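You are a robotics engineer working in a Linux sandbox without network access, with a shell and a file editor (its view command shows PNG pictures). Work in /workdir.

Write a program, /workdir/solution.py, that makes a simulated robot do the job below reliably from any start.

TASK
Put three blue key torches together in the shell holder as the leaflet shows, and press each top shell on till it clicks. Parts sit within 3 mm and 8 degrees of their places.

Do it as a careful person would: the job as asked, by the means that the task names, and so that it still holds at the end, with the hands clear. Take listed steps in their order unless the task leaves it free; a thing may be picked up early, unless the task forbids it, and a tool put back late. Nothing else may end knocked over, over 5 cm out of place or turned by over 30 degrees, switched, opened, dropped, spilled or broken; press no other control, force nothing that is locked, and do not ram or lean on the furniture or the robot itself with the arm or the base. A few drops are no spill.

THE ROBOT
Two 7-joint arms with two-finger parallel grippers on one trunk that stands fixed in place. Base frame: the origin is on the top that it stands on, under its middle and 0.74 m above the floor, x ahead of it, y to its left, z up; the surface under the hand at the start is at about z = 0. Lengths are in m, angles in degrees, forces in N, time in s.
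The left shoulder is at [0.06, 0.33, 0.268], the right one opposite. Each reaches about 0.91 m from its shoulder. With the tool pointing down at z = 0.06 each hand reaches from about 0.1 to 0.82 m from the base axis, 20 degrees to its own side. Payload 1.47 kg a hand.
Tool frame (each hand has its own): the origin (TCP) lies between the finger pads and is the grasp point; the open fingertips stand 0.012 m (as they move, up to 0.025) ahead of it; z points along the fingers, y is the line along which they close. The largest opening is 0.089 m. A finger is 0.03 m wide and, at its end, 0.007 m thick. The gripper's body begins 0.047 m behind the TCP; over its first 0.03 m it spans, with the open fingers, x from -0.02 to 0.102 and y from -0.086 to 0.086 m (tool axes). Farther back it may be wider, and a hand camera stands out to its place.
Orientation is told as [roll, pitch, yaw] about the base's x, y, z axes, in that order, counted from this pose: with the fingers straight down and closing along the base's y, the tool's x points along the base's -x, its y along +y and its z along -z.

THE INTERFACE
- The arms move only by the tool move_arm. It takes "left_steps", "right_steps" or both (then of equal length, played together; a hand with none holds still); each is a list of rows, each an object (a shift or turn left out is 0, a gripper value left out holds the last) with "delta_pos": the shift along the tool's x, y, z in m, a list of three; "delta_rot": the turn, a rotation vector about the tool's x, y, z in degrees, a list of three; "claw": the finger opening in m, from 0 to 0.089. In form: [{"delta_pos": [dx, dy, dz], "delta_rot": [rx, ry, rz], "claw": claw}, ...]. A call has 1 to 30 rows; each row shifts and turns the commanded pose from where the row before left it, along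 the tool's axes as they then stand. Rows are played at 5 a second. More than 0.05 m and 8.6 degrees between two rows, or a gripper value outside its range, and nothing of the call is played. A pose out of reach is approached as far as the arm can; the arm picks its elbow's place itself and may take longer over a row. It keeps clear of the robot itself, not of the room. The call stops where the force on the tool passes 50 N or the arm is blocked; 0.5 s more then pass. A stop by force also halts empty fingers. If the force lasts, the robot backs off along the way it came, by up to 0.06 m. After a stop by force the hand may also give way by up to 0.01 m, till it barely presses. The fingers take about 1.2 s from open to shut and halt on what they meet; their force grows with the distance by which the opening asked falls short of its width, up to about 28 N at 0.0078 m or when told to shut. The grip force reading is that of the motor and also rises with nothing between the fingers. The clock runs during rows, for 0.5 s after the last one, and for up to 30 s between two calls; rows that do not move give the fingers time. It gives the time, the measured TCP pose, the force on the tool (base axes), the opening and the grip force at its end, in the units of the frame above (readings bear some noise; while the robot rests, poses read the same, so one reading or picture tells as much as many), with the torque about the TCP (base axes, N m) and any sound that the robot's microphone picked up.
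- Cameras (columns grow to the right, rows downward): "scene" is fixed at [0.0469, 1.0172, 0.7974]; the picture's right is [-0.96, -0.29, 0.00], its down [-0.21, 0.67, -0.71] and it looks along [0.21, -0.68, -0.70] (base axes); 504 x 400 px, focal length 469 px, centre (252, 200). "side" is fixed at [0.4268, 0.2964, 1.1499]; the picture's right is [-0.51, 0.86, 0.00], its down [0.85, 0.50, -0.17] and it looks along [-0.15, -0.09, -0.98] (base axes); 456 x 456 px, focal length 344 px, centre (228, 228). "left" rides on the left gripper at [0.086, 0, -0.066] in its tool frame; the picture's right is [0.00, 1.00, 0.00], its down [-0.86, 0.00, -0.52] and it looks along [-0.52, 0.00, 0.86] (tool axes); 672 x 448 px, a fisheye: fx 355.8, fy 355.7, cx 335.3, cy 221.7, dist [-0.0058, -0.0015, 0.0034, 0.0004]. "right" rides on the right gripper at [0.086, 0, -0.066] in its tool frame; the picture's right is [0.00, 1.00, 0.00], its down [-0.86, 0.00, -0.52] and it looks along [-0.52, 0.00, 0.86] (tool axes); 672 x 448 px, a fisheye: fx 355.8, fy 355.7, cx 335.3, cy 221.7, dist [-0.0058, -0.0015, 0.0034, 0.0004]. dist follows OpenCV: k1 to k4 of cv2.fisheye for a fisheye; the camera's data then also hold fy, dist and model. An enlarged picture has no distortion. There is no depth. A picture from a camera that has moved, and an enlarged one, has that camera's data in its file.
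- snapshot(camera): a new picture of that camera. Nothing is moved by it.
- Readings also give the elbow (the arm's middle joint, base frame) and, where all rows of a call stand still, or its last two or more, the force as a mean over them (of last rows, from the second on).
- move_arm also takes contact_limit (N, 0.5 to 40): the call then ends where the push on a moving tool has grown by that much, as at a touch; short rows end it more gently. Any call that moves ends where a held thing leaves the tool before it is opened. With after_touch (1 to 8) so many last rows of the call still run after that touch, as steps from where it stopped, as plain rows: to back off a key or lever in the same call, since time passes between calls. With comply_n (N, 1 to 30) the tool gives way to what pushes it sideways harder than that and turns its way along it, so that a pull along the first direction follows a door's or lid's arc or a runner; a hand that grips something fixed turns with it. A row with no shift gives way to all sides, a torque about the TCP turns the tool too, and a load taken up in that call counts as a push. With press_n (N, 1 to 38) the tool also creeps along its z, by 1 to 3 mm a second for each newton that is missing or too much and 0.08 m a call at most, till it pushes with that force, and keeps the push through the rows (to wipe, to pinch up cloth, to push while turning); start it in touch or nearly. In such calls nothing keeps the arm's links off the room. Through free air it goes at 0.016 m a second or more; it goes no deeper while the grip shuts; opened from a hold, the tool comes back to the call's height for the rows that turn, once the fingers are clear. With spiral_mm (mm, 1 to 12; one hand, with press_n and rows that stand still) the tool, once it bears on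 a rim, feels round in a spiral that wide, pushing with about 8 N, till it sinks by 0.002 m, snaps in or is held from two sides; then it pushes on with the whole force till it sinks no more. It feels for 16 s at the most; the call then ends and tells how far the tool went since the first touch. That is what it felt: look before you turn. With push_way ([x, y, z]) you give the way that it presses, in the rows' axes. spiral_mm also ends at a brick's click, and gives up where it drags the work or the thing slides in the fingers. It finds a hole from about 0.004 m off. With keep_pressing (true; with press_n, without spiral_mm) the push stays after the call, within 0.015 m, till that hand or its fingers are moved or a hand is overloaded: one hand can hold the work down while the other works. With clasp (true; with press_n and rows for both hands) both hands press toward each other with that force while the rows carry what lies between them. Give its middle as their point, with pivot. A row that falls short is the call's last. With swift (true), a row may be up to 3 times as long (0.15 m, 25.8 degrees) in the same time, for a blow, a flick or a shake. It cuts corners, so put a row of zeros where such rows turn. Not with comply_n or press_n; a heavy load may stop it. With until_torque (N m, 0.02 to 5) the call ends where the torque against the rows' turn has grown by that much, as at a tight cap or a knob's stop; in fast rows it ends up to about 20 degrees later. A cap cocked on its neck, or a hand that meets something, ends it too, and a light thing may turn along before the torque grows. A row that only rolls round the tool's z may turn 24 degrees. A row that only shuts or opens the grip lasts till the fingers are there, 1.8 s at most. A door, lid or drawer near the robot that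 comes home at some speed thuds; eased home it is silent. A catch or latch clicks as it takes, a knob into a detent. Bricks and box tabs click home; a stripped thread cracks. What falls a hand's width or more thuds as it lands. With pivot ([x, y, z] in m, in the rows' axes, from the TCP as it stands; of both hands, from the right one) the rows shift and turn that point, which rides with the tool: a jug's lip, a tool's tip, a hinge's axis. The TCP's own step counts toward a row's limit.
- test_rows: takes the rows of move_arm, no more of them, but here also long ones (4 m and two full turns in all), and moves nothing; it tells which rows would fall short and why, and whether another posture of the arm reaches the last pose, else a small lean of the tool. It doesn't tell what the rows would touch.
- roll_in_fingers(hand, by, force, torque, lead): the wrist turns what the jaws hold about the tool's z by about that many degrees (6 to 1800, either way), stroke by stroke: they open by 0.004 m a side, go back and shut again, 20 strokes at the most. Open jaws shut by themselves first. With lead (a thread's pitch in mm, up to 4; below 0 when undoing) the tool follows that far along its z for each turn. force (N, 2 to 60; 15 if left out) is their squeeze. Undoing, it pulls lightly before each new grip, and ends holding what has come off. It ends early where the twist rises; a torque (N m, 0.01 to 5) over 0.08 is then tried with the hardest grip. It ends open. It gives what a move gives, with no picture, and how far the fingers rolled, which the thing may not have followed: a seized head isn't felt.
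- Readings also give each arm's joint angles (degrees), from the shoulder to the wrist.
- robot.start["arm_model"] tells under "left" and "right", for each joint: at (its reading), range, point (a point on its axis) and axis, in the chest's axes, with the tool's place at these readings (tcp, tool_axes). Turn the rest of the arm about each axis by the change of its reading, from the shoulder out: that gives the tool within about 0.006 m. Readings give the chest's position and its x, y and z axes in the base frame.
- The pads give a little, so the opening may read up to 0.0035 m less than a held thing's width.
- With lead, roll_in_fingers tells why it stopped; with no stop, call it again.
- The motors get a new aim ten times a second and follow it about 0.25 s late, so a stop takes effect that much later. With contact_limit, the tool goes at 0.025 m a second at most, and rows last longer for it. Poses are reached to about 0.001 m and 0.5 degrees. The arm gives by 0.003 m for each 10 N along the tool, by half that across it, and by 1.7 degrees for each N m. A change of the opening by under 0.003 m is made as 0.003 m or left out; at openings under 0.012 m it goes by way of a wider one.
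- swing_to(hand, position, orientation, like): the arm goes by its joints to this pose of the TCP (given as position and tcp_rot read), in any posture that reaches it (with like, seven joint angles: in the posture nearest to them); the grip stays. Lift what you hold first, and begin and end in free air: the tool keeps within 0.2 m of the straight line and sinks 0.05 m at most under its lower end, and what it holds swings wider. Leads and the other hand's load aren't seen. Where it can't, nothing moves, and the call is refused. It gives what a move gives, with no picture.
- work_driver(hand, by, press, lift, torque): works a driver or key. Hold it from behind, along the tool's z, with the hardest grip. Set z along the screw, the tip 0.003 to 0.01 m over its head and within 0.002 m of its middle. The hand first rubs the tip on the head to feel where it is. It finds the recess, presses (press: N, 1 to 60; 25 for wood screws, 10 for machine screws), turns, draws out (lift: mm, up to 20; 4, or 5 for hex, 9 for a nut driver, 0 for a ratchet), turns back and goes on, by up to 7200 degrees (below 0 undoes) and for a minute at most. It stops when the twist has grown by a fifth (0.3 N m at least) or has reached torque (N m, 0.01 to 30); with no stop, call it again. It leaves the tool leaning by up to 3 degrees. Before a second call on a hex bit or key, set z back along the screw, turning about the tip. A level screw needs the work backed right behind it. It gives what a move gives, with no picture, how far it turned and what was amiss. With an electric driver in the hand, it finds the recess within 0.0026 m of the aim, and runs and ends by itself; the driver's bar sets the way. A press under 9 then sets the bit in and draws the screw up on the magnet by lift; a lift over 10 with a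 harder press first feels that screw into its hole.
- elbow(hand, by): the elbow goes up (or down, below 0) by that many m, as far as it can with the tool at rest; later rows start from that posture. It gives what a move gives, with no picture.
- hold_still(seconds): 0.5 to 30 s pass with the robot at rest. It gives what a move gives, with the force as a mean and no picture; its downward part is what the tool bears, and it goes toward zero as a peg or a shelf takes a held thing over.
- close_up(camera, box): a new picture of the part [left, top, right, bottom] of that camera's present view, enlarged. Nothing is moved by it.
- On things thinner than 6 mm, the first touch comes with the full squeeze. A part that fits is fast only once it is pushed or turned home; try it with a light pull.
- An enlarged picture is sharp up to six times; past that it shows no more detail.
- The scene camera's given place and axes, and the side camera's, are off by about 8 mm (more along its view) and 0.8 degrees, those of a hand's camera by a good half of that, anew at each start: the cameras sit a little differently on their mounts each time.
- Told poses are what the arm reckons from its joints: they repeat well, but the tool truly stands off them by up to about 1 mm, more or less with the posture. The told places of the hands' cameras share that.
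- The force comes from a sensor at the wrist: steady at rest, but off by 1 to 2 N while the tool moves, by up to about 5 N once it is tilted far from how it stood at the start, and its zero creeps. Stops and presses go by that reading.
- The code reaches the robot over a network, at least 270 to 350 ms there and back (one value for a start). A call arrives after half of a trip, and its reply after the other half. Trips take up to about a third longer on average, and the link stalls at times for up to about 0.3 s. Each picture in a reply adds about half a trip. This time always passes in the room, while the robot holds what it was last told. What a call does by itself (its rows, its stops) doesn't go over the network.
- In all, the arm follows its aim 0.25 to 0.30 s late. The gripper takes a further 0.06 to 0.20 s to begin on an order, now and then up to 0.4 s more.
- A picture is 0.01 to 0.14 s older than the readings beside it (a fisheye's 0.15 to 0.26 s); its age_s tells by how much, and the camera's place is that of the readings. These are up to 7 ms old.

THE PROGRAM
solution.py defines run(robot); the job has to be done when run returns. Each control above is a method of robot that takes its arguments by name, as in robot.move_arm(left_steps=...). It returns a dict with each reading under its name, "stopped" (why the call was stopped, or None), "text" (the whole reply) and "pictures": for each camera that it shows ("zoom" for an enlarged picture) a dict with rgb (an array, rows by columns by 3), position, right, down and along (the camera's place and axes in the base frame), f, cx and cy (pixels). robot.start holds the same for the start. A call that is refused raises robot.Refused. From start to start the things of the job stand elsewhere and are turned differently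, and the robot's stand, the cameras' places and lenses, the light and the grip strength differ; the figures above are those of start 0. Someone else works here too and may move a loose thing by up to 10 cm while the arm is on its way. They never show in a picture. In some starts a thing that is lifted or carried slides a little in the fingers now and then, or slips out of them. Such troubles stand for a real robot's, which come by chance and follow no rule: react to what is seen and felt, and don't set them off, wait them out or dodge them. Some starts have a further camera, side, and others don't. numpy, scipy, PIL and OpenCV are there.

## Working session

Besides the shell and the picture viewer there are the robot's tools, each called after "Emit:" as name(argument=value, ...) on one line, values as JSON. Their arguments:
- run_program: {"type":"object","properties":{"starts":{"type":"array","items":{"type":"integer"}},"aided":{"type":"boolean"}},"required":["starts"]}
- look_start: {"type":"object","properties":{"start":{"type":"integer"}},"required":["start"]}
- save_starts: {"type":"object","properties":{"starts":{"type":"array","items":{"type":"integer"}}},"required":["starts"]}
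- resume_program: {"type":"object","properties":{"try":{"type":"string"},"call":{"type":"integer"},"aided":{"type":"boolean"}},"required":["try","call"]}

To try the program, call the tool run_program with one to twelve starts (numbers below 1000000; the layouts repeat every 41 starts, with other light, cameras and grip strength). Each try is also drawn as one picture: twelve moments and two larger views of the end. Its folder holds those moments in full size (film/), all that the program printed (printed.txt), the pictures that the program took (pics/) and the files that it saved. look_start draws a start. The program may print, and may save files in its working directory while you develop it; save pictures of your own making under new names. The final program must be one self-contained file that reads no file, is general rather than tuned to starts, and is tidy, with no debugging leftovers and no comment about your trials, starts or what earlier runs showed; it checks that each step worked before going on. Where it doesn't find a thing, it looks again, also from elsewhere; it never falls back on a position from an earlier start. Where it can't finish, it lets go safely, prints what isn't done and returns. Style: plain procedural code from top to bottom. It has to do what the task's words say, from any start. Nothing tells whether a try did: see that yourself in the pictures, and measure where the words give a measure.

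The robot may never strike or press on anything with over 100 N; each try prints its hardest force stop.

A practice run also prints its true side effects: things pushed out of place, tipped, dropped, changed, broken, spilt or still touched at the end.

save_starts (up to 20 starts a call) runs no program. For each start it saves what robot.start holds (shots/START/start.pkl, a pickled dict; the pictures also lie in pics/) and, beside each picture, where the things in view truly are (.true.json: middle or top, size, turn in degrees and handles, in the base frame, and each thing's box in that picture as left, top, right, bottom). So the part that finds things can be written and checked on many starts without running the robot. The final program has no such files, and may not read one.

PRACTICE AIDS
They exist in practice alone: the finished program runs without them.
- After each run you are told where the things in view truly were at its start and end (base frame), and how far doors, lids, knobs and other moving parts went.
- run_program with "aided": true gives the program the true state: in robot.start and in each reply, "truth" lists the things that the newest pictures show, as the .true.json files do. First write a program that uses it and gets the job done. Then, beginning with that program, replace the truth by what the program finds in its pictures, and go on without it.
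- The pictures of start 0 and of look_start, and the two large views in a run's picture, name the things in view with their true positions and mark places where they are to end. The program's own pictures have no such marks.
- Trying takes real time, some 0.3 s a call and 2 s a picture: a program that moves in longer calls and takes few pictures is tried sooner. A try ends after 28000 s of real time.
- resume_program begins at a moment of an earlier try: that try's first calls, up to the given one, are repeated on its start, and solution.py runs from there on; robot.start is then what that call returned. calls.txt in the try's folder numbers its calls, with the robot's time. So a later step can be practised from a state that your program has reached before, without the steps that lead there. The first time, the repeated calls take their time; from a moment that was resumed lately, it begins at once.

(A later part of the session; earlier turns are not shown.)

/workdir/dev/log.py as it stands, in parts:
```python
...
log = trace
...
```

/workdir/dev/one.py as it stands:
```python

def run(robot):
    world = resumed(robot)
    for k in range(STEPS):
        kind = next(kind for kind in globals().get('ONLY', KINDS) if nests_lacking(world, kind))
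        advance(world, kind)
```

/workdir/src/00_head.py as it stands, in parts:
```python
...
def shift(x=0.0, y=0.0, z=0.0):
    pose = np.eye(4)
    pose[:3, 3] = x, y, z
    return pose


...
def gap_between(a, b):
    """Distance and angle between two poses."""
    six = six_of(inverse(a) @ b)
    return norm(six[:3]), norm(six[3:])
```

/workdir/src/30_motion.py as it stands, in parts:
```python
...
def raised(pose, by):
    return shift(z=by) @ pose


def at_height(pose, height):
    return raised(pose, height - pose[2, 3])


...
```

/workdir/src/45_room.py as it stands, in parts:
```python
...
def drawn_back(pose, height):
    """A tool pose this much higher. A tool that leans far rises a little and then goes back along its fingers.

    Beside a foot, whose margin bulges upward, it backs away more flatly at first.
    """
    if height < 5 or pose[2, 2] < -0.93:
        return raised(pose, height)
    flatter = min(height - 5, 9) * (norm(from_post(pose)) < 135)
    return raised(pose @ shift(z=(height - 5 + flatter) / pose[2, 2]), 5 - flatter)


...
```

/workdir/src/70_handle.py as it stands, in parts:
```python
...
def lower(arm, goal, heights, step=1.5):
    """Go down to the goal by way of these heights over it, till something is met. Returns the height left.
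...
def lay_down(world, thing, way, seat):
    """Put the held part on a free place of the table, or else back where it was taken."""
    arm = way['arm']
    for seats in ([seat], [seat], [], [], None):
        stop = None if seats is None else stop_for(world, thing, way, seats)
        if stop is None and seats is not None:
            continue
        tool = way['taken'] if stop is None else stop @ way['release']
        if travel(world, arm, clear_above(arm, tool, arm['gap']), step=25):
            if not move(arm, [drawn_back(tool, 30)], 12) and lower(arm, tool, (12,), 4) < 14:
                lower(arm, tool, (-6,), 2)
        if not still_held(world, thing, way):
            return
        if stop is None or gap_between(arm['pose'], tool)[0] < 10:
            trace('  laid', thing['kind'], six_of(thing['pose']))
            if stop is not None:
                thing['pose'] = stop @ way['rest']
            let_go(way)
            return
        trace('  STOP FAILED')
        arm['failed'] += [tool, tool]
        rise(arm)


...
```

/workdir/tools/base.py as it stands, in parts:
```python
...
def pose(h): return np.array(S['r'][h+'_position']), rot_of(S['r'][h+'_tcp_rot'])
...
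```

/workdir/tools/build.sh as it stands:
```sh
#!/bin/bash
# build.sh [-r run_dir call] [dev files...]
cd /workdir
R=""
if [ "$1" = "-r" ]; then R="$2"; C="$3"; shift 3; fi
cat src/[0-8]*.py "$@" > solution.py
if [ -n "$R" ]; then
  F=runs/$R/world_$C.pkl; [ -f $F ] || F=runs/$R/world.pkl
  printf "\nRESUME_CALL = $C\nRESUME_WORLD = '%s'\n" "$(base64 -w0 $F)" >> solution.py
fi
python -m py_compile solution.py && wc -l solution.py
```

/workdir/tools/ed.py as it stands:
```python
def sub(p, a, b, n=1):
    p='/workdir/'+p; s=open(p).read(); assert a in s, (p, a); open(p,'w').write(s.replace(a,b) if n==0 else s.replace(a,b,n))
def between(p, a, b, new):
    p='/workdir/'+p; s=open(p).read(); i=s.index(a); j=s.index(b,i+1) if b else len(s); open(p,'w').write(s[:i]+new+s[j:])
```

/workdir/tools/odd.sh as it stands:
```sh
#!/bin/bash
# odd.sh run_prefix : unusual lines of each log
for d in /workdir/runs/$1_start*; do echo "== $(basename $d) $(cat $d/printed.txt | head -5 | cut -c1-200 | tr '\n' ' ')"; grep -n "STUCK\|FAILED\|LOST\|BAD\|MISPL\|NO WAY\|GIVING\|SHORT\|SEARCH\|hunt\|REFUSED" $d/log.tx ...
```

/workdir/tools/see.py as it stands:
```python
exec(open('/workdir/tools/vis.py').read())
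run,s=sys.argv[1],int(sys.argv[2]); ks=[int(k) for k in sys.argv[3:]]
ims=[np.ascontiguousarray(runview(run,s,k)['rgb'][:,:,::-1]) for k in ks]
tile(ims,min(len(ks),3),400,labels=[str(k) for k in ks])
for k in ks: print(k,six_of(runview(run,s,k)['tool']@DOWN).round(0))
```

```bash
cd /workdir; tools/odd.sh 057 16 | grep -v "check swivel ring.* 0.[34][0-9]* BAD"
```

```text
== 057_start47 
81: FELL SHORT left [385.27 -36.05 79.52 216.24 0.04 0.1 ] [0.3, -0.3, 26.9, 144.9, 0.1, 35.5, 26.3] ((59.57582922977156), (1.0629340892793073)) stopp
82: LOST bottom shell [417.56 148.57 48.79 0.25 0.1 -0.68] 36.5 time: 279.7 ng left the tool; the commanded pose is now the measured one
90:hunt bottom shell [430.39 220.23 18. ] 20 [(0.62), (0.22), (0.22), (0.19), (0.18)] [429.11 218.87 10.3 17.51 1.96 5.25]
267: FELL SHORT left [457.21 12.71 74.41 22.53 -0.83 -0.07] [63.5, -59.1, -71.5, 109.9, 125.0, -94.5, -175.6] ((372.7812016367047), (149.2559660538072
== 057_start48 
364: STUCK
== 057_start49 
92: STUCK
== 057_start50 
74: STUCK
243: FELL SHORT left [254.68 -117.31 81.99 291.08 -15.8 47.06] [173.7, -110.0, -93.2, 170.3, -142.6, 145.5, 99.5] ((128.59326366789176), (27.625865408
244: STOP FAILED
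== 057_start51 
90: STUCK
454: STUCK
== 057_start52 
313: FELL SHORT left [333.16 -29.49 74.12 299.5 -0. -0. ] [81.2, 83.4, -107.6, 132.7, -105.8, -94.6, 175.6] ((93.46535221926595), (41.019227710089254)
== 057_start53 
305:NO WAY button
464: FELL SHORT right [237.67 27.94 75.45 242.1 0. -12.58] [34.2, -32.7, -12.3, 172.7, -24.5, 47.5, -48.0] ((0.5020437166561201), (0.3450117736733897)
465: LOST top shell [266.48 -279.47 33.33 -0.25 0.45 -89.99] 37.3 time: 1255.5 ng left the tool; the commanded pose is now the measured one
477: LOST top shell [305.25 -347.51 80.91 -120.88 133.03 0.13] 24.0 time: 1287.6 ng left the tool; the commanded pose is now the measured one
489: LOST top shell [337.7 156.51 62.33 -47.09 -46.81 -81.19] 24.8 time: 1335.8 ng left the tool; the commanded pose is now the measured one
497:hunt top shell [325.15 161.82 18. ] 20 [(0.4), (0.2), (0.18)] [318.68 148.72 66.62 138.39 91.87 -0.82]
503:hunt top shell [325.15 161.82 18. ] 20 [(0.4), (0.55), (0.24), (0.51), (0.29)] [323.81 149.58 66.7 147.27 95.69 -22.7 ]
513: STOP FAILED
517: STOP FAILED
521: STOP FAILED
525: STOP FAILED
540:hunt top shell [325.19 161.32 18. ] 20 [(0.35), (0.48), (0.17), (0.15), (0.12)] [330.63 165.3 63.57 159.45 60.94 -14.84]
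546:hunt top shell [325.19 161.32 18. ] 20 [(0.3), (0.35), (0.48), (0.2), (0.5)] [329.54 167.86 63.15 150.61 62.38 -14.35]
556: STOP FAILED
560: STOP FAILED
583: check cell module [1.24 1.8 -2. 2.26 -0.99 -0.42] 0.75 BAD
```

```bash
cd /workdir; ls runs/057_start52 | head -20 | tr '\n' ' '; grep -n "swivel ring\|top shell to\|pressed\|nest [012]" runs/057_start52/log.txt | sed -n '/swivel ring to/,$p' | grep -v "look\|left swivel" | cut -c1-130 | sed 's/  */ /g'
```

```text
calls.txt film film.png log.txt meta.pkl pics printed.txt solution.py world_102.pkl world_128.pkl world_142.pkl world_162.pkl world_182.pkl world_207.pkl world_222.pkl world_242.pkl world_256.pkl world_276.pkl world_294.pkl world_314.pkl 335:swivel ring to 0 right price 0.3 
342:[99] nest 0 [-0.24 -1.24 -0.82 -0.17 0. 0.85] 0.73
348:[100] nest 0 [ 0.36 -1.32 -0.19 -0.12 -0.1 0.86] 0.72
352: check swivel ring [-0.51 -0.07 -0.93 0.89 0.52 -0.28] 0.48 
354:swivel ring to 1 right price 0.3 
361:[103] nest 1 [-0.62 -0.28 -0.36 -0.17 -0.04 -0.23] 0.73
367:[104] nest 1 [-0.35 -0.64 -0.26 0. -0.03 -0.31] 0.69
371: check swivel ring [-0.21 0.17 -1.21 0.07 0.66 -0.55] 0.47 
373:swivel ring to 2 right price 0.3 
380:[107] nest 2 [-0.09 -0.99 -0.73 -0.19 -0.03 0.62] 0.74
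386:[108] nest 2 [ 0.31 -1.03 -0.08 -0.09 -0.09 0.6 ] 0.71
389: check swivel ring [-0.78 0.49 -1.31 0.55 0.59 0.01] 0.49 
392:top shell to 0 right price 0.0 
393:[109] nest 0 [ 0.3 -1.28 -0.32 0.07 -0.09 0.79] 0.71
397: check swivel ring [-0.72 0.09 -1.17 0.48 0.73 -0.16] 0.47 
405:[112] nest 0 [ 0.07 -1.25 -0.22 -0.06 -0.05 1.04] 0.65
413: pressed 32 [ 0.1 0.39 1.9 0.3 0.1 -0.1 ] [-2.97 -2.98 26.72] heard: snap
416:top shell to 1 right price 0.0 
417:[113] nest 1 [-0.43 -0.52 -0.65 -0.01 -0.17 -0.16] 0.68
421: check swivel ring [-0.19 0.04 -1.17 0.68 0.81 -0.59] 0.48 
429:[116] nest 1 [-0.64 -0.46 -1.3 -0.1 -0.28 -0.18] 0.71
434: pressed 12 [-0.09 0.7 0.39 0.1 0.1 -0.1 ] [-1.25 -0.95 11.38] 
439: pressed 32 [-0.09 0. 1.6 -0.5 0.2 0.1 ] [-2.59 -3.03 26.36] heard: snap
443:top shell to 2 right price 4.12 relay
455:top shell to 2 right price 0.0 
456:[118] nest 2 [-0.84 -0.99 -0.3 0.23 -0.29 0.6 ] 0.65
459: check swivel ring [ 0.66 0.77 -0.98 -0.33 0.91 -0.11] 0.6 
468:[121] nest 2 [-0.79 -0.76 -0.53 0.05 -0.29 0.52] 0.7
473: pressed 12 [-0.01 1.2 0.5 -0.4 -0.3 -0. ] [-1.23 -1.18 10.92] 
478: pressed 32 [ 0.39 0.91 1.5 -0.4 -0.1 0.2 ] [-2.65 -3.41 25.85] heard: snap
```

```bash
cd /workdir; sed -n '455,582p' runs/057_start53/log.txt | grep -v "changed by as much\|confirm\|identify\|check \|  lower [0-9-]" | sed 's/  */ /g; s/\[ /[/g' | cut -c1-175
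```

```text
 eased [-0.6 -0.2 0.6] [0.4 0.1 1.3]
=== saved at call 594 cpu 150.83
top shell to 2 right price 0.81 relay
[117] look top shell right [152.44 -191.72 -15.81 0.21 0.36 -109.43] moved [1.48 -0.17 1.17 -0.21 -0.26 0.02] [0.82, 0.82, 0.14]
 gripped -0.02 44.0 [0.3 0.26 0.25] [-0.53 -0.56 0.09]
 >> stopped in row 6 (right hand): the held thing left the tool; the commanded pose is now the measured one []
 FELL SHORT right [237.67 27.94 75.45 242.1 0. -12.58] [34.2, -32.7, -12.3, 172.7, -24.5, 47.5, -48.0] ((0.5020437166561201), (0.3450117736733897)) stopped in row 6 (right han
 LOST top shell [266.48 -279.47 33.33 -0.25 0.45 -89.99] 37.3 time: 1255.5 ng left the tool; the commanded pose is now the measured one
 opened 49.1 [-0.03 0.37 -0.14]
 found top shell [307.77 -314.1 32.32 120.94 -133.01 -0.09] -95.44 0.74
=== saved at call 609 cpu 156.72
top shell to 2 right price 6.81 relay
[120] look top shell right [307.74 -314.9 31.81 -121.1 132.9 0.22] moved [0.79 -0.05 0.51 0.23 -0.37 -0.12] [0.72, 0.72, 0.2]
 gripped 0.19 32.7 [0.3 -0.02 0.32] [-0.86 -0.49 0.35]
 >> stopped in row 6 (right hand): the held thing left the tool; the commanded pose is now the measured one []
 LOST top shell [305.25 -347.51 80.91 -120.88 133.03 0.13] 24.0 time: 1287.6 ng left the tool; the commanded pose is now the measured one
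 opened 38.1 [0.21 0.07 0.18]
 found top shell [310.32 -380.83 32.74 -135.63 118.05 2.73] -82.08 0.66
=== saved at call 623 cpu 162.54
top shell to 2 right price 6.87 relay
[123] look top shell right [310.3 -381.53 31.84 -135.86 117.85 0.31] moved [0.71 0.1 0.89 1. 1.18 -0.19] [0.71, 0.71, 0.21]
 gripped 0.23 32.7 [0.17 0.01 0.39] [0.02 0.34 0.08]
 >> stopped in row 21 (right hand): the held thing left the tool; the commanded pose is now the measured one []
 LOST top shell [337.7 156.51 62.33 -47.09 -46.81 -81.19] 24.8 time: 1335.8 ng left the tool; the commanded pose is now the measured one
 opened 44.0 [0.42 -0.28 0.73]
hunt top shell [325.15 161.82 18. ] 20 [(0.4), (0.2), (0.18)] [318.68 148.72 66.62 138.39 91.87 -0.82]
hunt top shell [325.15 161.82 18. ] 20 [(0.4), (0.55), (0.24), (0.51), (0.29)] [323.81 149.58 66.7 147.27 95.69 -22.7 ]
=== saved at call 645 cpu 267.54
top shell to 2 left price 11.17 relay
[129] look top shell left [325.16 149.78 66.21 146.66 95.64 -26.28] moved [0.82 1.18 0.18 1.22 -2. -0.24] [0.51, 0.51, 0.38]
 gripped 0.17 44.3 [0.34 0.18 0.33] [-0.85 -0.03 0.37]
 STOP FAILED
 STOP FAILED
 STOP FAILED
 STOP FAILED
 laid top shell [325.38 146.47 74.32 146.21 95.77 -26.56]
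 opened 49.1 [0.3 0.22 0.41]
=== saved at call 685 cpu 269.76
top shell to 2 left price 5.9 relay
[130] look top shell left [319.87 144.86 75. 148.63 88.98 -26.4 ] moved [-3.65 -4.39 0.88 -0.61 -0.63 4.76] [0.23, 0.19, 0.12]
hunt top shell [325.19 161.32 18. ] 20 [(0.35), (0.48), (0.17), (0.15), (0.12)] [330.63 165.3 63.57 159.45 60.94 -14.84]
hunt top shell [325.19 161.32 18. ] 20 [(0.3), (0.35), (0.48), (0.2), (0.5)] [329.54 167.86 63.15 150.61 62.38 -14.35]
=== saved at call 695 cpu 373.76
top shell to 2 left price 6.61 relay
[136] look top shell left [327.6 166.78 63.94 151.02 59.45 -9.21] moved [-2.28 -0.5 -0.3 -2.04 2.63 2.56] [0.56, 0.56, 0.28]
 gripped -0.37 44.0 [0.42 0.15 0.32] [-0.02 0.21 -0.17]
 >> stopped in row 10 (left hand): the arm was blocked (hand on something outside); the commanded pose is now the measured one ['stopped in row 10 (left hand): the arm was blo
 >> stopped in row 5 (left hand): the arm was blocked (hand on something outside); the commanded pose is now the measured one ['stopped in row 5 (left hand): the arm was block
 STOP FAILED
 >> stopped in row 7 (left hand): the arm was blocked; the commanded pose is now the measured one ['stopped in row 7 (left hand): the arm was blocked; the commanded pose is no
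 >> stopped in row 3 (left hand): the arm was blocked (hand on something outside); the commanded pose is now the measured one ['stopped in row 3 (left hand): the arm was block
 STOP FAILED
 laid top shell [327.59 167.08 57.84 151.15 59.52 -9.34]
 opened 49.1 [0.2 0.07 0.21]
=== saved at call 719 cpu 376.17
top shell to 2 left price 10.06 relay
[137] look top shell left [317.48 165.03 59.54 147.09 56.24 -4.58] moved [-9.09 -5.07 -1. -5.82 0.92 1.88] [0.32, 0.51, 0.3]
=== saved at call 721 cpu 378.4
top shell to 2 left price 7.82 relay
[138] look top shell left [317.77 165.24 59.91 147.3 53.58 -3.52] moved [0.28 0.17 -0.4 -0.79 0.1 1.97] [0.46, 0.46, 0.36]
 gripped 0.29 44.3 [0.2 0.14 0.21] [0.67 -0.12 0.39]
 laid top shell [282.44 536.85 31.04 -0.2 59.87 0.13]
 opened 49.7 [0.41 -0.02 0.37]
=== saved at call 736 cpu 380.58
top shell to 2 left price 0.0 
[139] nest 2 [-0.51 0.39 -0.25 -0.08 -0.23 -0.36] 0.69
```

```bash
cd /workdir; sed -n '505,528p;548,563p' runs/057_start53/log.txt | sed 's/  */ /g; s/\[ /[/g; s/the force on the tool changed.*/CONTACT/' | cut -c1-135; python tools/see.py 057 53 123 128 129 136 2>&1 | tail -2
```

```text
top shell to 2 left price 11.17 relay
[129] look top shell left [325.16 149.78 66.21 146.66 95.64 -26.28] moved [0.82 1.18 0.18 1.22 -2. -0.24] [0.51, 0.51, 0.38]
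 lower 5 [-0.65 0.47 5.37] [0.16 -0.06 -0.06] [0.4 0.2 0.2] 56.7
 lower 0 [-0.95 0.07 0.17] [-0.26 0.12 0.15] [0.1 0.2 0.1] 56.7
 gripped 0.17 44.3 [0.34 0.18 0.33] [-0.85 -0.03 0.37]
 lower 12 [0.42 50. 11.77] [0.06 0.28 -0.09] [0. 0. 0.4] 44.3
 >> stopped in row 17 (left hand): CONTACT
 lower -6 [0.92 22.6 2.87] [-0.14 0.38 -0.1 ] [-0.7 0.4 2.9] 44.3
 STOP FAILED
 lower 12 [0.12 49.9 12.07] [-0.04 0.28 -0.06] [0.1 -0.3 0.5] 44.3
 >> stopped in row 17 (left hand): CONTACT
 lower -6 [0.52 23.3 2.77] [-0.14 0.28 -0.08] [0.1 -0.6 1. ] 44.3
 STOP FAILED
 lower 12 [1.22 50. 11.57] [-0.04 0.28 -0.04] [0.1 0. 0.7] 44.3
 >> stopped in row 17 (left hand): CONTACT
 lower -6 [1.52 21.8 3.07] [-0.14 0.38 -0.05] [-0.3 0. 2.5] 44.3
 STOP FAILED
 lower 12 [0.22 50.2 11.07] [0.06 -0.12 -0.09] [0.4 -0.4 0.3] 44.3
 >> stopped in row 14 (left hand): CONTACT
 lower -6 [0.52 28.7 3.17] [0.05 -0.02 -0.12] [-0.3 -0.3 1.1] 44.3
 STOP FAILED
 lower 12 [0.6 -3.6 12.5] [-0.05 0.35 -0.33] [0. 0.1 0.1] 44.3
 >> stopped in row 4 (left hand): CONTACT
 lower -6 [0.3 -3.3 8.2] [-0.01 0.33 -0.24] [0.5 0.3 0.8] 44.3
top shell to 2 left price 6.61 relay
[136] look top shell left [327.6 166.78 63.94 151.02 59.45 -9.21] moved [-2.28 -0.5 -0.3 -2.04 2.63 2.56] [0.56, 0.56, 0.28]
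 lower 5 [0.28 0.31 4.83] [0.09 -0.08 -0.03] [0.2 0.2 0.1] 56.4
 lower 0 [-0.22 0.21 -0.37] [0.13 -0.06 0.06] [0.4 0. 0.2] 56.4
 gripped -0.37 44.0 [0.42 0.15 0.32] [-0.02 0.21 -0.17]
 >> stopped in row 10 (left hand): the arm was blocked (hand on something outside); the commanded pose is now the measured one ['stoppe
 >> stopped in row 5 (left hand): the arm was blocked (hand on something outside); the commanded pose is now the measured one ['stopped
 lower 12 [-81.47 78.2 21.04] [0.17 -1.4 0.14] [0.7 0. 0. ] 44.0
 STOP FAILED
 >> stopped in row 7 (left hand): the arm was blocked; the commanded pose is now the measured one ['stopped in row 7 (left hand): the a
 >> stopped in row 3 (left hand): the arm was blocked (hand on something outside); the commanded pose is now the measured one ['stopped
 lower 12 [-92.37 91. 25.44] [0.16 -0.4 0.01] [0.4 0.1 0.3] 44.0
 STOP FAILED
 lower 12 [-3.8 -1.1 12.6] [-0.16 -0.07 0.11] [0.2 0.1 0.3] 44.0
 >> stopped in row 10 (left hand): CONTACT
 lower -6 [0. 0.3 -6.1] [-0.16 0.02 0.09] [-0.2 0.2 0.7] 44.0
129 [320. 131.  78.  19. -18.  63.]
136 [314. 152.  81.  -0. -27.  48.]
```

View /workdir/v/m.png

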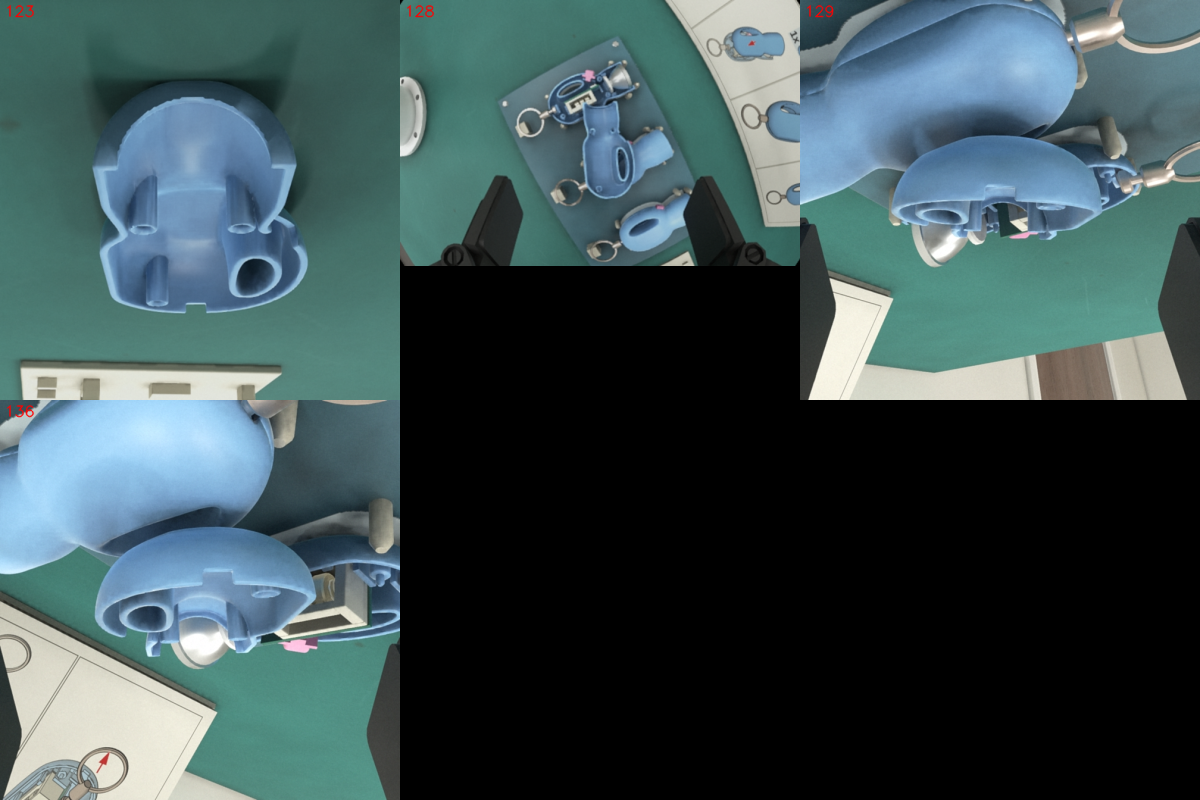

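```bash
cd /workdir; cat > /tmp/e.py <<'EOF'
exec(open('tools/ed.py').read())
p='src/45_room.py'
sub(p, "    return raised(pose @ shift(z=(height - 5 + flatter) / pose[2, 2]), 5 - flatter)",
       "    return at_height(pose @ shift(z=(height - 5 + flatter) / min(pose[2, 2], -0.5)), pose[2, 3] + height)")
p='src/70_handle.py'
sub(p, "lower(arm, tool, (12,), 4) < 14:", "lower(arm, tool, (12, 5), 4) < 7:")
sub(p, "gap_between(arm['pose'], tool)[0] < 10:", "gap_between(arm['pose'], tool)[0] < 22:")
EOF
python /tmp/e.py; printf "STEPS=3\n" > /tmp/n.py; tools/build.sh -r 057_start53 609 dev/log.py /tmp/n.py dev/one.py
```

```text
1909 solution.py
```

Emit:
resume_program(try="057_start53", call=609)

```text
start 53: the program ran to its end; ended at 1353 s after 38 calls; force stops 0; side effects: none; picture: runs/058_start53/film.png
truly, at the start (base frame, m): bottom shell middle [0.292, 0.316, 0.01], turned -19.0 degrees; cell module middle [0.383, 0.472, 0.009], turned 39.0 degrees; lamp reflector middle [0.093, 0.001, 0.011], turned 86.0 degrees; large button middle [0.453, 0.059, 0.004], turned 74.0 degrees; swivel ring middle [0.276, -0.064, 0.013], turned -1.0 degrees; bottom shell middle [0.288, 0.452, 0.01], turned -66.0 degrees; cell module middle [0.209, 0.559, 0.009], turned -120.0 degrees; lamp reflector middle [0.173, 0.181, 0.012], turned -108.0 degrees; large button middle [0.203, 0.39, 0.004], turned -164.0 degrees; swivel ring middle [0.275, -0.12, 0.013], turned -1.0 degrees; bottom shell middle [0.412, 0.531, 0.01], turned -3.0 degrees; cell module middle [0.438, 0.233, 0.009], turned -135.0 degrees; lamp reflector middle [0.148, -0.038, 0.012], turned 24.0 degrees; swivel ring middle [0.274, -0.176, 0.013], turned -1.0 degrees; top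 shell middle [0.155, -0.194, 0.008], turned -109.0 degrees; top shell middle [0.458, -0.199, 0.008], turned 175.0 degrees
truly, at the end (base frame, m): bottom shell middle [0.335, 0.124, 0.018], turned -2.0 degrees; cell module middle [0.327, 0.039, 0.024], turned -1.0 degrees; lamp reflector middle [0.365, 0.2, 0.024], turned -1.0 degrees; large button middle [0.343, 0.136, 0.024], turned -40.0 degrees; swivel ring middle [0.274, 0.203, 0.024], turned -1.0 degrees; bottom shell middle [0.335, 0.044, 0.018], turned -1.0 degrees; cell module middle [0.327, 0.118, 0.024], turned -2.0 degrees; lamp reflector middle [0.365, 0.12, 0.024], turned -3.0 degrees; large button middle [0.343, 0.057, 0.024], turned -39.0 degrees; swivel ring middle [0.274, 0.122, 0.024], turned 6.0 degrees; bottom shell middle [0.334, 0.203, 0.018], turned -1.0 degrees; cell module middle [0.327, 0.198, 0.024], turned -1.0 degrees; lamp reflector middle [0.366, 0.04, 0.024], turned -1.0 degrees; swivel ring middle [0.274, 0.042, 0.024], turned 7.0 degrees; top shell middle [0.31, 0.392, 0.044], turned -46.0 degrees; top shell middle [0.335, 0.044, 0.032], turned -1.0 degrees
```

```bash
cd /workdir; cat > tools/brief.sh <<'EOF'
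#!/bin/bash
# brief.sh RUNDIR [sed range] [width]
sed -n "${2:-1,\$}p" /workdir/runs/$1/log.txt | grep -v "changed by as much\|confirm\|identify\|  lower [0-9-]\|opened\|eased\|grip off\|  nest [012]\|check .*[0-9] $" | sed 's/  */ /g; s/\[ /[/g; s/the commanded pose.*//; s/^\(\[[0-9]*\] \)*\(\[[0-9]*\]\)/\2/' | cut -c1-${3:-150}
EOF
chmod +x tools/brief.sh; tools/brief.sh 058_start53
```

```text
top shell to 2 right price 6.81 relay
[0] look top shell right [307.59 -315.21 31.89 -121.14 132.9 0.19] moved [1.11 0.07 0.44 0.22 -0.34 -0.14] [0.73, 0.73, 0.18]
 gripped 0.31 32.7 [0.35 -0.1 0.46] [-0.22 0.41 0.05]
 >> stopped in row 6 (right hand): the held thing left the tool; 
 LOST top shell [304.7 -347.72 81.29 -120.91 133.03 0.1 ] 24.8 time: 1284.4 ng left the tool; 
 found top shell [317.34 -376.55 32.53 144.44 -107.32 -3.68] -73.25 0.67
=== saved at call 623 cpu 7.2
top shell to 2 right price 6.9 relay
[3] look top shell right [316.21 -377.49 31.88 -144.67 106.83 0.26] moved [0.6 1.33 0.66 1.44 1.64 -0.34] [0.71, 0.71, 0.19]
 gripped 21.48 50.8 [-0.1 0.8 0.9] [3.22 -10.36 21.48]
 GRIP FAILED
=== saved at call 630 cpu 8.88
top shell to 2 right price 8.22 relay
[4] look top shell right [315.59 -375.96 31.79 -144.79 106.77 -0.52] moved [-1.65 0.15 0.1 0.25 0.44 -0.08] [0.68, 0.68, 0.16]
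 gripped 0.12 44.3 [0.29 0.15 -0.35] [-0.81 -0.51 -0.1 ]
 laid top shell [314.58 379.58 37.69 -46.56 46.7 81.47]
=== saved at call 647 cpu 10.63
```

```bash
cd /workdir; tail -9 runs/058_start53/log.txt | cut -c1-150; ls runs/058_start53/film; python - <<'EOF'
from PIL import Image
import glob
f=sorted(glob.glob('runs/058_start53/film/*.png'))[-4:]
ims=[Image.open(x).convert('RGB') for x in f]
w,h=ims[0].size
m=Image.new('RGB',(2*w,2*h))
for k,i in enumerate(ims): m.paste(i,(k%2*w,k//2*h))
m.save('v/m.png')
EOF
```

```text
      >> stopped in row 7 (right hand): the force on the tool changed by as much as was asked; the commanded pose now lies on the row's line, as far a
    lower -9 [ 0.19  0.29 -4.3 ] [ 0.2  -0.06  0.07] [0.1 0.2 0.5] 55.9
  gripped 0.12 44.3 [ 0.29  0.15 -0.35] [-0.81 -0.51 -0.1 ]
    lower 5 [-0.32  0.24  4.79] [ 0.26  0.03 -0.06] [ 0.5 -0.4  0.6] 44.3
      >> stopped in row 6 (right hand): the force on the tool changed by as much as was asked; the commanded pose now lies on the row's line, as far a
    lower -6 [ 0.48  0.64 -0.01] [ 0.26  0.13 -0.06] [ 0.7 -0.2  1.6] 44.3
  laid top shell [314.58 379.58  37.69 -46.56  46.7   81.47]
  opened 49.1 [ 0.62 -0.41  0.99]
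=== saved at call 647 cpu 10.63
00_0s.png
01_48s.png
02_102s.png
03_147s.png
04_219s.png
05_309s.png
06_477s.png
07_665s.png
08_821s.png
09_962s.png
10_1187s.png
11_1353s.png
```

View /workdir/v/m.png

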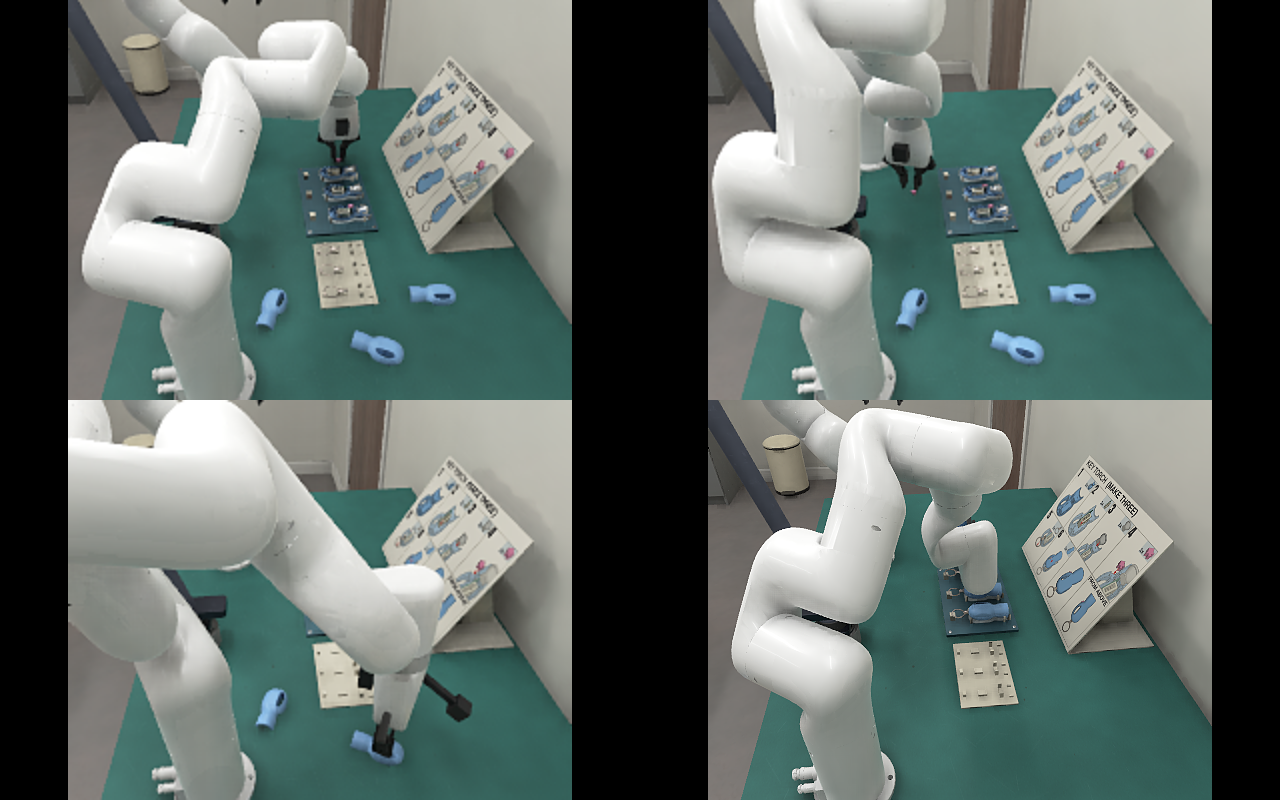

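```bash
cd /workdir; printf "STEPS=3\n" > /tmp/n.py; tools/build.sh -r 058_start53 647 dev/log.py /tmp/n.py dev/one.py; tail -3 runs/058_start53/calls.txt
```

```text
1909 solution.py
645 1348.6 s move_arm
646 1350.0 s move_arm
647 1352.7 s move_arm
```

Emit:
resume_program(try="058_start53", call=647)

```text
start 53: the program ran to its end; ended at 1455 s after 39 calls; force stops 0; side effects: none; picture: runs/059_start53/film.png
truly, at the start (base frame, m): bottom shell middle [0.292, 0.316, 0.01], turned -19.0 degrees; cell module middle [0.383, 0.472, 0.009], turned 39.0 degrees; lamp reflector middle [0.093, 0.001, 0.011], turned 86.0 degrees; large button middle [0.453, 0.059, 0.004], turned 74.0 degrees; swivel ring middle [0.276, -0.064, 0.013], turned -1.0 degrees; bottom shell middle [0.288, 0.452, 0.01], turned -66.0 degrees; cell module middle [0.209, 0.559, 0.009], turned -120.0 degrees; lamp reflector middle [0.173, 0.181, 0.012], turned -108.0 degrees; large button middle [0.203, 0.39, 0.004], turned -164.0 degrees; swivel ring middle [0.275, -0.12, 0.013], turned -1.0 degrees; bottom shell middle [0.412, 0.531, 0.01], turned -3.0 degrees; cell module middle [0.438, 0.233, 0.009], turned -135.0 degrees; lamp reflector middle [0.148, -0.038, 0.012], turned 24.0 degrees; swivel ring middle [0.274, -0.176, 0.013], turned -1.0 degrees; top shell middle [0.155, -0.194, 0.008], turned -109.0 degrees; top shell middle [0.458, -0.199, 0.008], turned 175.0 degrees
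truly, at the end (base frame, m): bottom shell middle [0.334, 0.122, 0.018], turned 0.0 degrees; lamp reflector middle [0.365, 0.2, 0.024], turned -1.0 degrees; swivel ring middle [0.274, 0.203, 0.024], turned -1.0 degrees; bottom shell middle [0.334, 0.043, 0.018], turned 0.0 degrees; large button middle [0.342, 0.056, 0.024], turned -38.0 degrees; swivel ring middle [0.273, 0.12, 0.024], turned 2.0 degrees; bottom shell middle [0.334, 0.203, 0.018], turned -1.0 degrees; cell module middle [0.327, 0.198, 0.024], turned -1.0 degrees; large button middle [0.342, 0.216, 0.024], turned -40.0 degrees; swivel ring middle [0.273, 0.04, 0.024], turned 4.0 degrees; top shell middle [0.402, 0.284, 0.008], turned 8.0 degrees; top shell middle [0.334, 0.043, 0.032], turned 0.0 degrees; top shell middle [0.334, 0.122, 0.032], turned 0.0 degrees; leaflet middle [0.579, 0.12, 0.133], turned -90.0 degrees; parts rest middle [0.299, -0.12, 0.009], turned -91.0 degrees; blue work lamp middle [0.42, -0.65, 0.079], turned -90.0 degrees
```

```bash
cd /workdir; tools/brief.sh 059_start53;  python tools/see.py 059 53 0 1 2 3 4 5 2>&1 | tail -0
```

```text
top shell to 2 left price 1.0 
[1] look top shell left [310.69 395.35 -17.66 1.14 0.43 86.87] moved [-4.45 2.61 -1.66 1. -0.45 -3.16] [0.1, 0.14, 0.11]
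 found top shell [315.36 365.11 -15.6 0.02 0.61 93.05] 93.06 0.91
=== saved at call 657 cpu 11.84
top shell to 2 left price 0.0 
[5] look top shell left [315.79 364.37 -15.67 0.05 0.22 92.86] moved [-0.76 -0.39 -0.07 -0.24 -0.26 -0.19] [0.83, 0.83, 0.16]
 gripped -0.22 44.3 [0.35 0. 0.3 ] [0.14 0.79 -0.36]
 >> stopped in row 9 (left hand): the held thing left the tool; 
 FELL SHORT left [345.8 -21.52 72.62 21.56 0.11 0.05] [37.1, -13.4, -26.2, 159.2, -10.2, 33.4, -129.3] ((58.052879007094226), (30.665013808272356)) st
 LOST top shell [379.77 263.45 32.75 -0.15 0.07 30.76] 36.7 time: 1417.9 ng left the tool; 
 found top shell [401.97 281.41 -14.69 0.69 -0.07 8.26] 8.26 0.88
=== saved at call 674 cpu 22.71
top shell to 2 left price 4.49 
[9] look top shell left [401.51 281.87 -15.21 1.05 0.29 8.15] moved [-0.39 0.52 -0.53 0.38 0.33 -0.11] [0.76, 0.76, 0.15]
 gripped 6.07 47.5 [0.1 0.1 0.1] [-0.43 0.02 6.44]
 GRIP FAILED
=== saved at call 686 cpu 29.02
```

View /workdir/v/m.png

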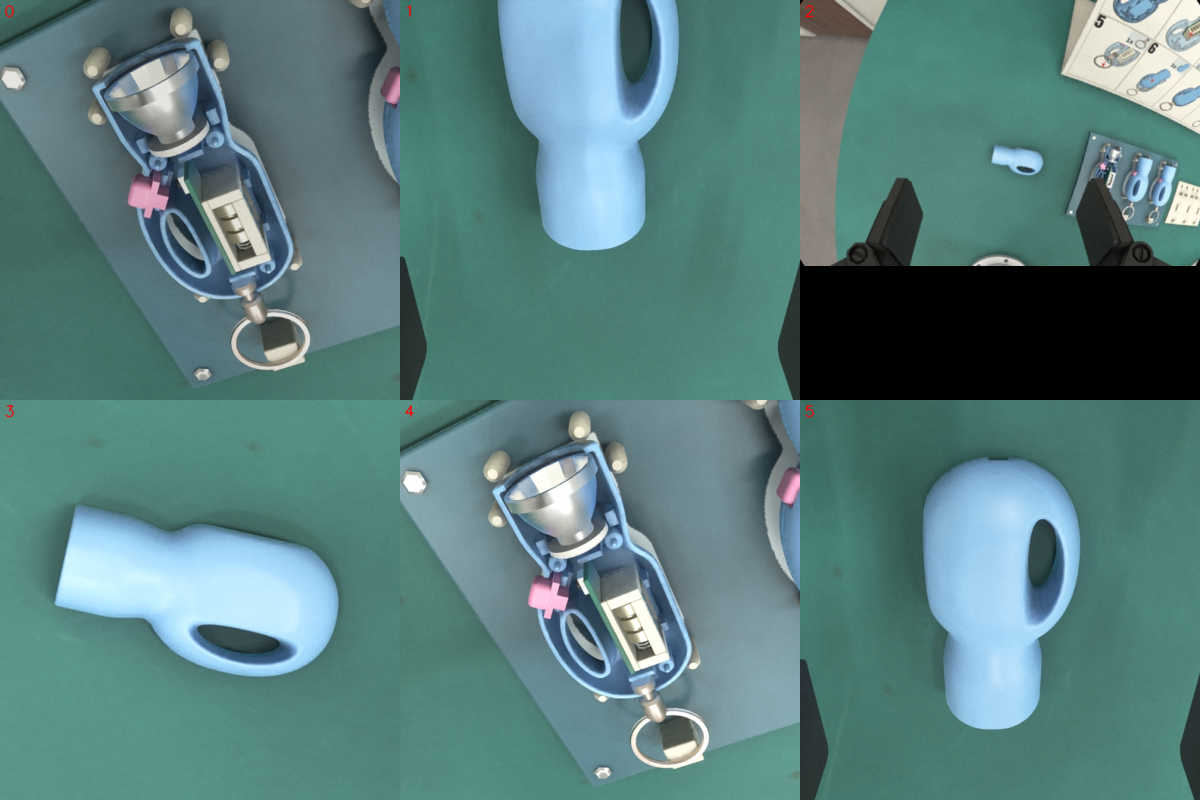

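```bash
cd /workdir; tools/brief.sh 057_start47 258,272 260; echo; tools/brief.sh 057_start52 304,318 260; echo;  tools/brief.sh 057_start50 232,252 260; echo; tools/brief.sh 057_start53 296,322 200
```

```text
=== saved at call 345 cpu 108.55
 asked left [457.21 12.71 27.2 22.53 -0.83 -0.07] 11.9 23.9 1.21 left hand would fall short: row 6, 7, 8, 9, 10, 11, 12, 13, 14, 15, 16, 17, 18, 19, 20, 21, 22 (row 6: joint 6, 7 at its end (1 is at the shoulder); short by 0.
button to 0 left price 1.21 
 >> None ['left hand out of reach, approached as far as the arm can: row 11 (row 11: joint 6, 7 at its end (1 is at the shoulder); short by 0.016 m and 7.0 degre']
 unwind left fell short [65.1, -61.5, -73.5, 109.3, 122.1, -94.7, -175.2] [457.21 12.71 74.41 22.53 -0.83 -0.07]
 >> None ['left hand out of reach, approached as far as the arm can: row 1 (row 1: joint 6, 7 at its end (1 is at the shoulder); short by 0.012 m and 0.0 degrees']
 >> None ['left hand out of reach, approached as far as the arm can: row 1 (row 1: joint 6, 7 at its end (1 is at the shoulder); short by 0.015 m and 7.0 degrees']
 FELL SHORT left [457.21 12.71 74.41 22.53 -0.83 -0.07] [63.5, -59.1, -71.5, 109.9, 125.0, -94.5, -175.6] ((372.7812016367047), (149.25596605380724)) fell short
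=== saved at call 353 cpu 108.65
button to 2 left price 1.01 
 unwind left None [124.4, -61.6, -106.3, 98.4, 117.4, -70.9, -110.6] [457.21 12.71 74.41 202.53 0.83 0.07]
[84] look button left [498.38 418.3 1.62 0.46 0.47 -144.37] moved [-0.35 1.74 1.52 -1.06 0.37 0.39] [0.76, 0.76, 0.43]

 laid button [349.71 182.64 0.39 1.04 -0.1 89.63]
=== saved at call 399 cpu 112.72
button to 2 left price 1.17 
 >> None ['left hand out of reach, approached as far as the arm can: row 13 (row 13: joint 1, 5 at its end (1 is at the shoulder); short by 0.002 m and 5.0 degre']
 unwind left fell short [176.0, -9.7, -169.0, 130.8, -174.8, -18.8, 168.2] [333.16 -29.49 74.12 299.5 -0. -0. ]
 >> None ['left hand out of reach, approached as far as the arm can: row 5 (row 5: joint 1, 5 at its end (1 is at the shoulder); short by 0.024 m and 4.0 degrees']
 >> None ['left hand out of reach, approached as far as the arm can: row 10 (row 10: joint 6, 7 at its end (1 is at the shoulder); short by 0.014 m and 7.0 degre']
 FELL SHORT left [333.16 -29.49 74.12 299.5 -0. -0. ] [81.2, 83.4, -107.6, 132.7, -105.8, -94.6, 175.6] ((93.46535221926595), (41.019227710089254)) fell short
=== saved at call 402 cpu 112.76
button to 2 right price 2.17 
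 >> None ['left hand out of reach, approached as far as the arm can: row 1 (row 1: joint 6, 7 at its end (1 is at the shoulder); short by 0.02 m and 1.0 degrees)']
[93] look button right [350.66 182.66 0.55 0.31 -0.64 89.27] moved [2.66 -0.61 0.55 -0.21 -0.61 -0.74] [0.82, 0.82, 0.5]

 asked left [476.35 -65.88 30.81 29.19 0.15 58. ] 27.8 33.8 13.65 left hand would fall short: row 22, 23 (row 22: the arm would meet the robot's body; short by 0.013 m and 0.0 degrees; no clear posture reaches the last pose fr
 asked left [450.36 -67.75 32.58 31.04 0.14 48. ] 27.8 33.8 14.71 left hand would fall short: row 21, 22, 23 (row 21: the arm would meet the robot's body; short by 0.008 m and 0.0 degrees; no clear posture reaches the last pos
 asked left [245.16 -46.29 30.57 63.33 -15.53 46.97] 21.7 43.49 7.09 every row is in reach
reflector to 2 left price 7.09 relay
 unwind left None [106.6, -78.2, -100.6, 166.5, -47.8, 52.3, -93.6] [262.76 -32.04 82.45 49.08 -15.53 46.97]
[78] look reflector left [67. 33.94 10.21 -4.47 -13.21 -36.66] moved [0.21 -1.52 -0.05 -0.2 0.09 -0.04] [0.81, 0.81, 0.26]
 gripped 0.9 28.1 [1.35 1.72 3.85] [0.11 -0.19 0.97]
 >> stopped in row 28 (left hand): the arm was blocked (forearm on something outside); 
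 FELL SHORT left [254.68 -117.31 81.99 291.08 -15.8 47.06] [173.7, -110.0, -93.2, 170.3, -142.6, 145.5, 99.5] ((128.59326366789176), (27.62586540871701)) stopped in row 28 (left hand): the arm was blocked (forearm on something outside); 
 STOP FAILED
 laid reflector [190.47 97.54 10.23 -18.34 -4.64 -149.06]
=== saved at call 336 cpu 92.33
reflector to 2 left price 0.0 
 unwind left None [-59.0, 53.1, 103.8, 159.2, -46.6, 59.4, -90.4] [296.25 -50.91 76.15 50.98 -0. 14.04]

=== saved at call 409 cpu 99.59
 asked left [239.27 -114.91 29.1 177.52 0.24 -36. ] 11.9 25.32 10.85 left hand would fall short: row 26, 27 (row 26: the arm would meet the robot's body; short by 0.007 m and 0.0 degrees; no clear pos
 asked right [374.34 81.54 26.13 211.02 -0.27 58. ] 11.9 19.15 12.67 right hand would fall short: row 25, 26 (row 25: joint 1, 2 at its end (1 is at the shoulder); short by 0.008 m and 0.0 degrees; no
 asked right [398.8 77. 26.13 225.56 -0.27 58. ] 11.9 19.42 13.52 right hand would fall short: row 24, 25, 26 (row 24: the arm would meet the robot's body; short by 0.004 m and 0.0 degrees; no clear p
 asked left [229.59 -89.56 29.1 192.17 0.24 -36. ] 11.9 18.7 15.85 left hand would fall short: row 18, 19, 20 (row 18: the arm would meet the robot's body; short by 0.004 m and 0.0 degrees; no clear p
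NO WAY button
 found button [27.52 247.11 -0.58 0.22 0.13 92.65] 92.65 0.68
 asked left [239.83 -114.94 29.17 177.52 0.24 -36. ] 11.9 25.32 9.91 left hand would fall short: row 18, 19 (row 18: the arm would meet the robot's body; short by 0.006 m and 0.0 degrees; no clear pos
 asked right [373.76 81.59 26.2 210.94 -0.26 58. ] 11.9 19.15 12.81 right hand would fall short: row 25, 26 (row 25: joint 1, 2 at its end (1 is at the shoulder); short by 0.008 m and 0.0 degrees; ano
button to 2 right price 12.81 relay
 unwind right None [161.4, -101.8, -109.8, 143.5, -136.2, 33.0, 28.0] [303.94 73.22 75.56 219.31 -0.26 58. ]
[91] look button right [27.45 246.91 0.05 -0.15 0.23 92.54] moved [-0.2 0.09 0.63 -0.17 0.3 -0.11] [0.81, 0.81, 0.27]
 >> None ["right hand out of reach, approached as far as the arm can: row 8 (row 8: the arm would meet the robot's body; short by 0.004 m and 0.0 degrees)"]
 gripped 0.06 13.2 [0.1 -0.33 0.78] [-0.02 -0.78 -0.31]
 laid button [170.51 158.4 0.21 -0.44 -0.62 69.98]
```

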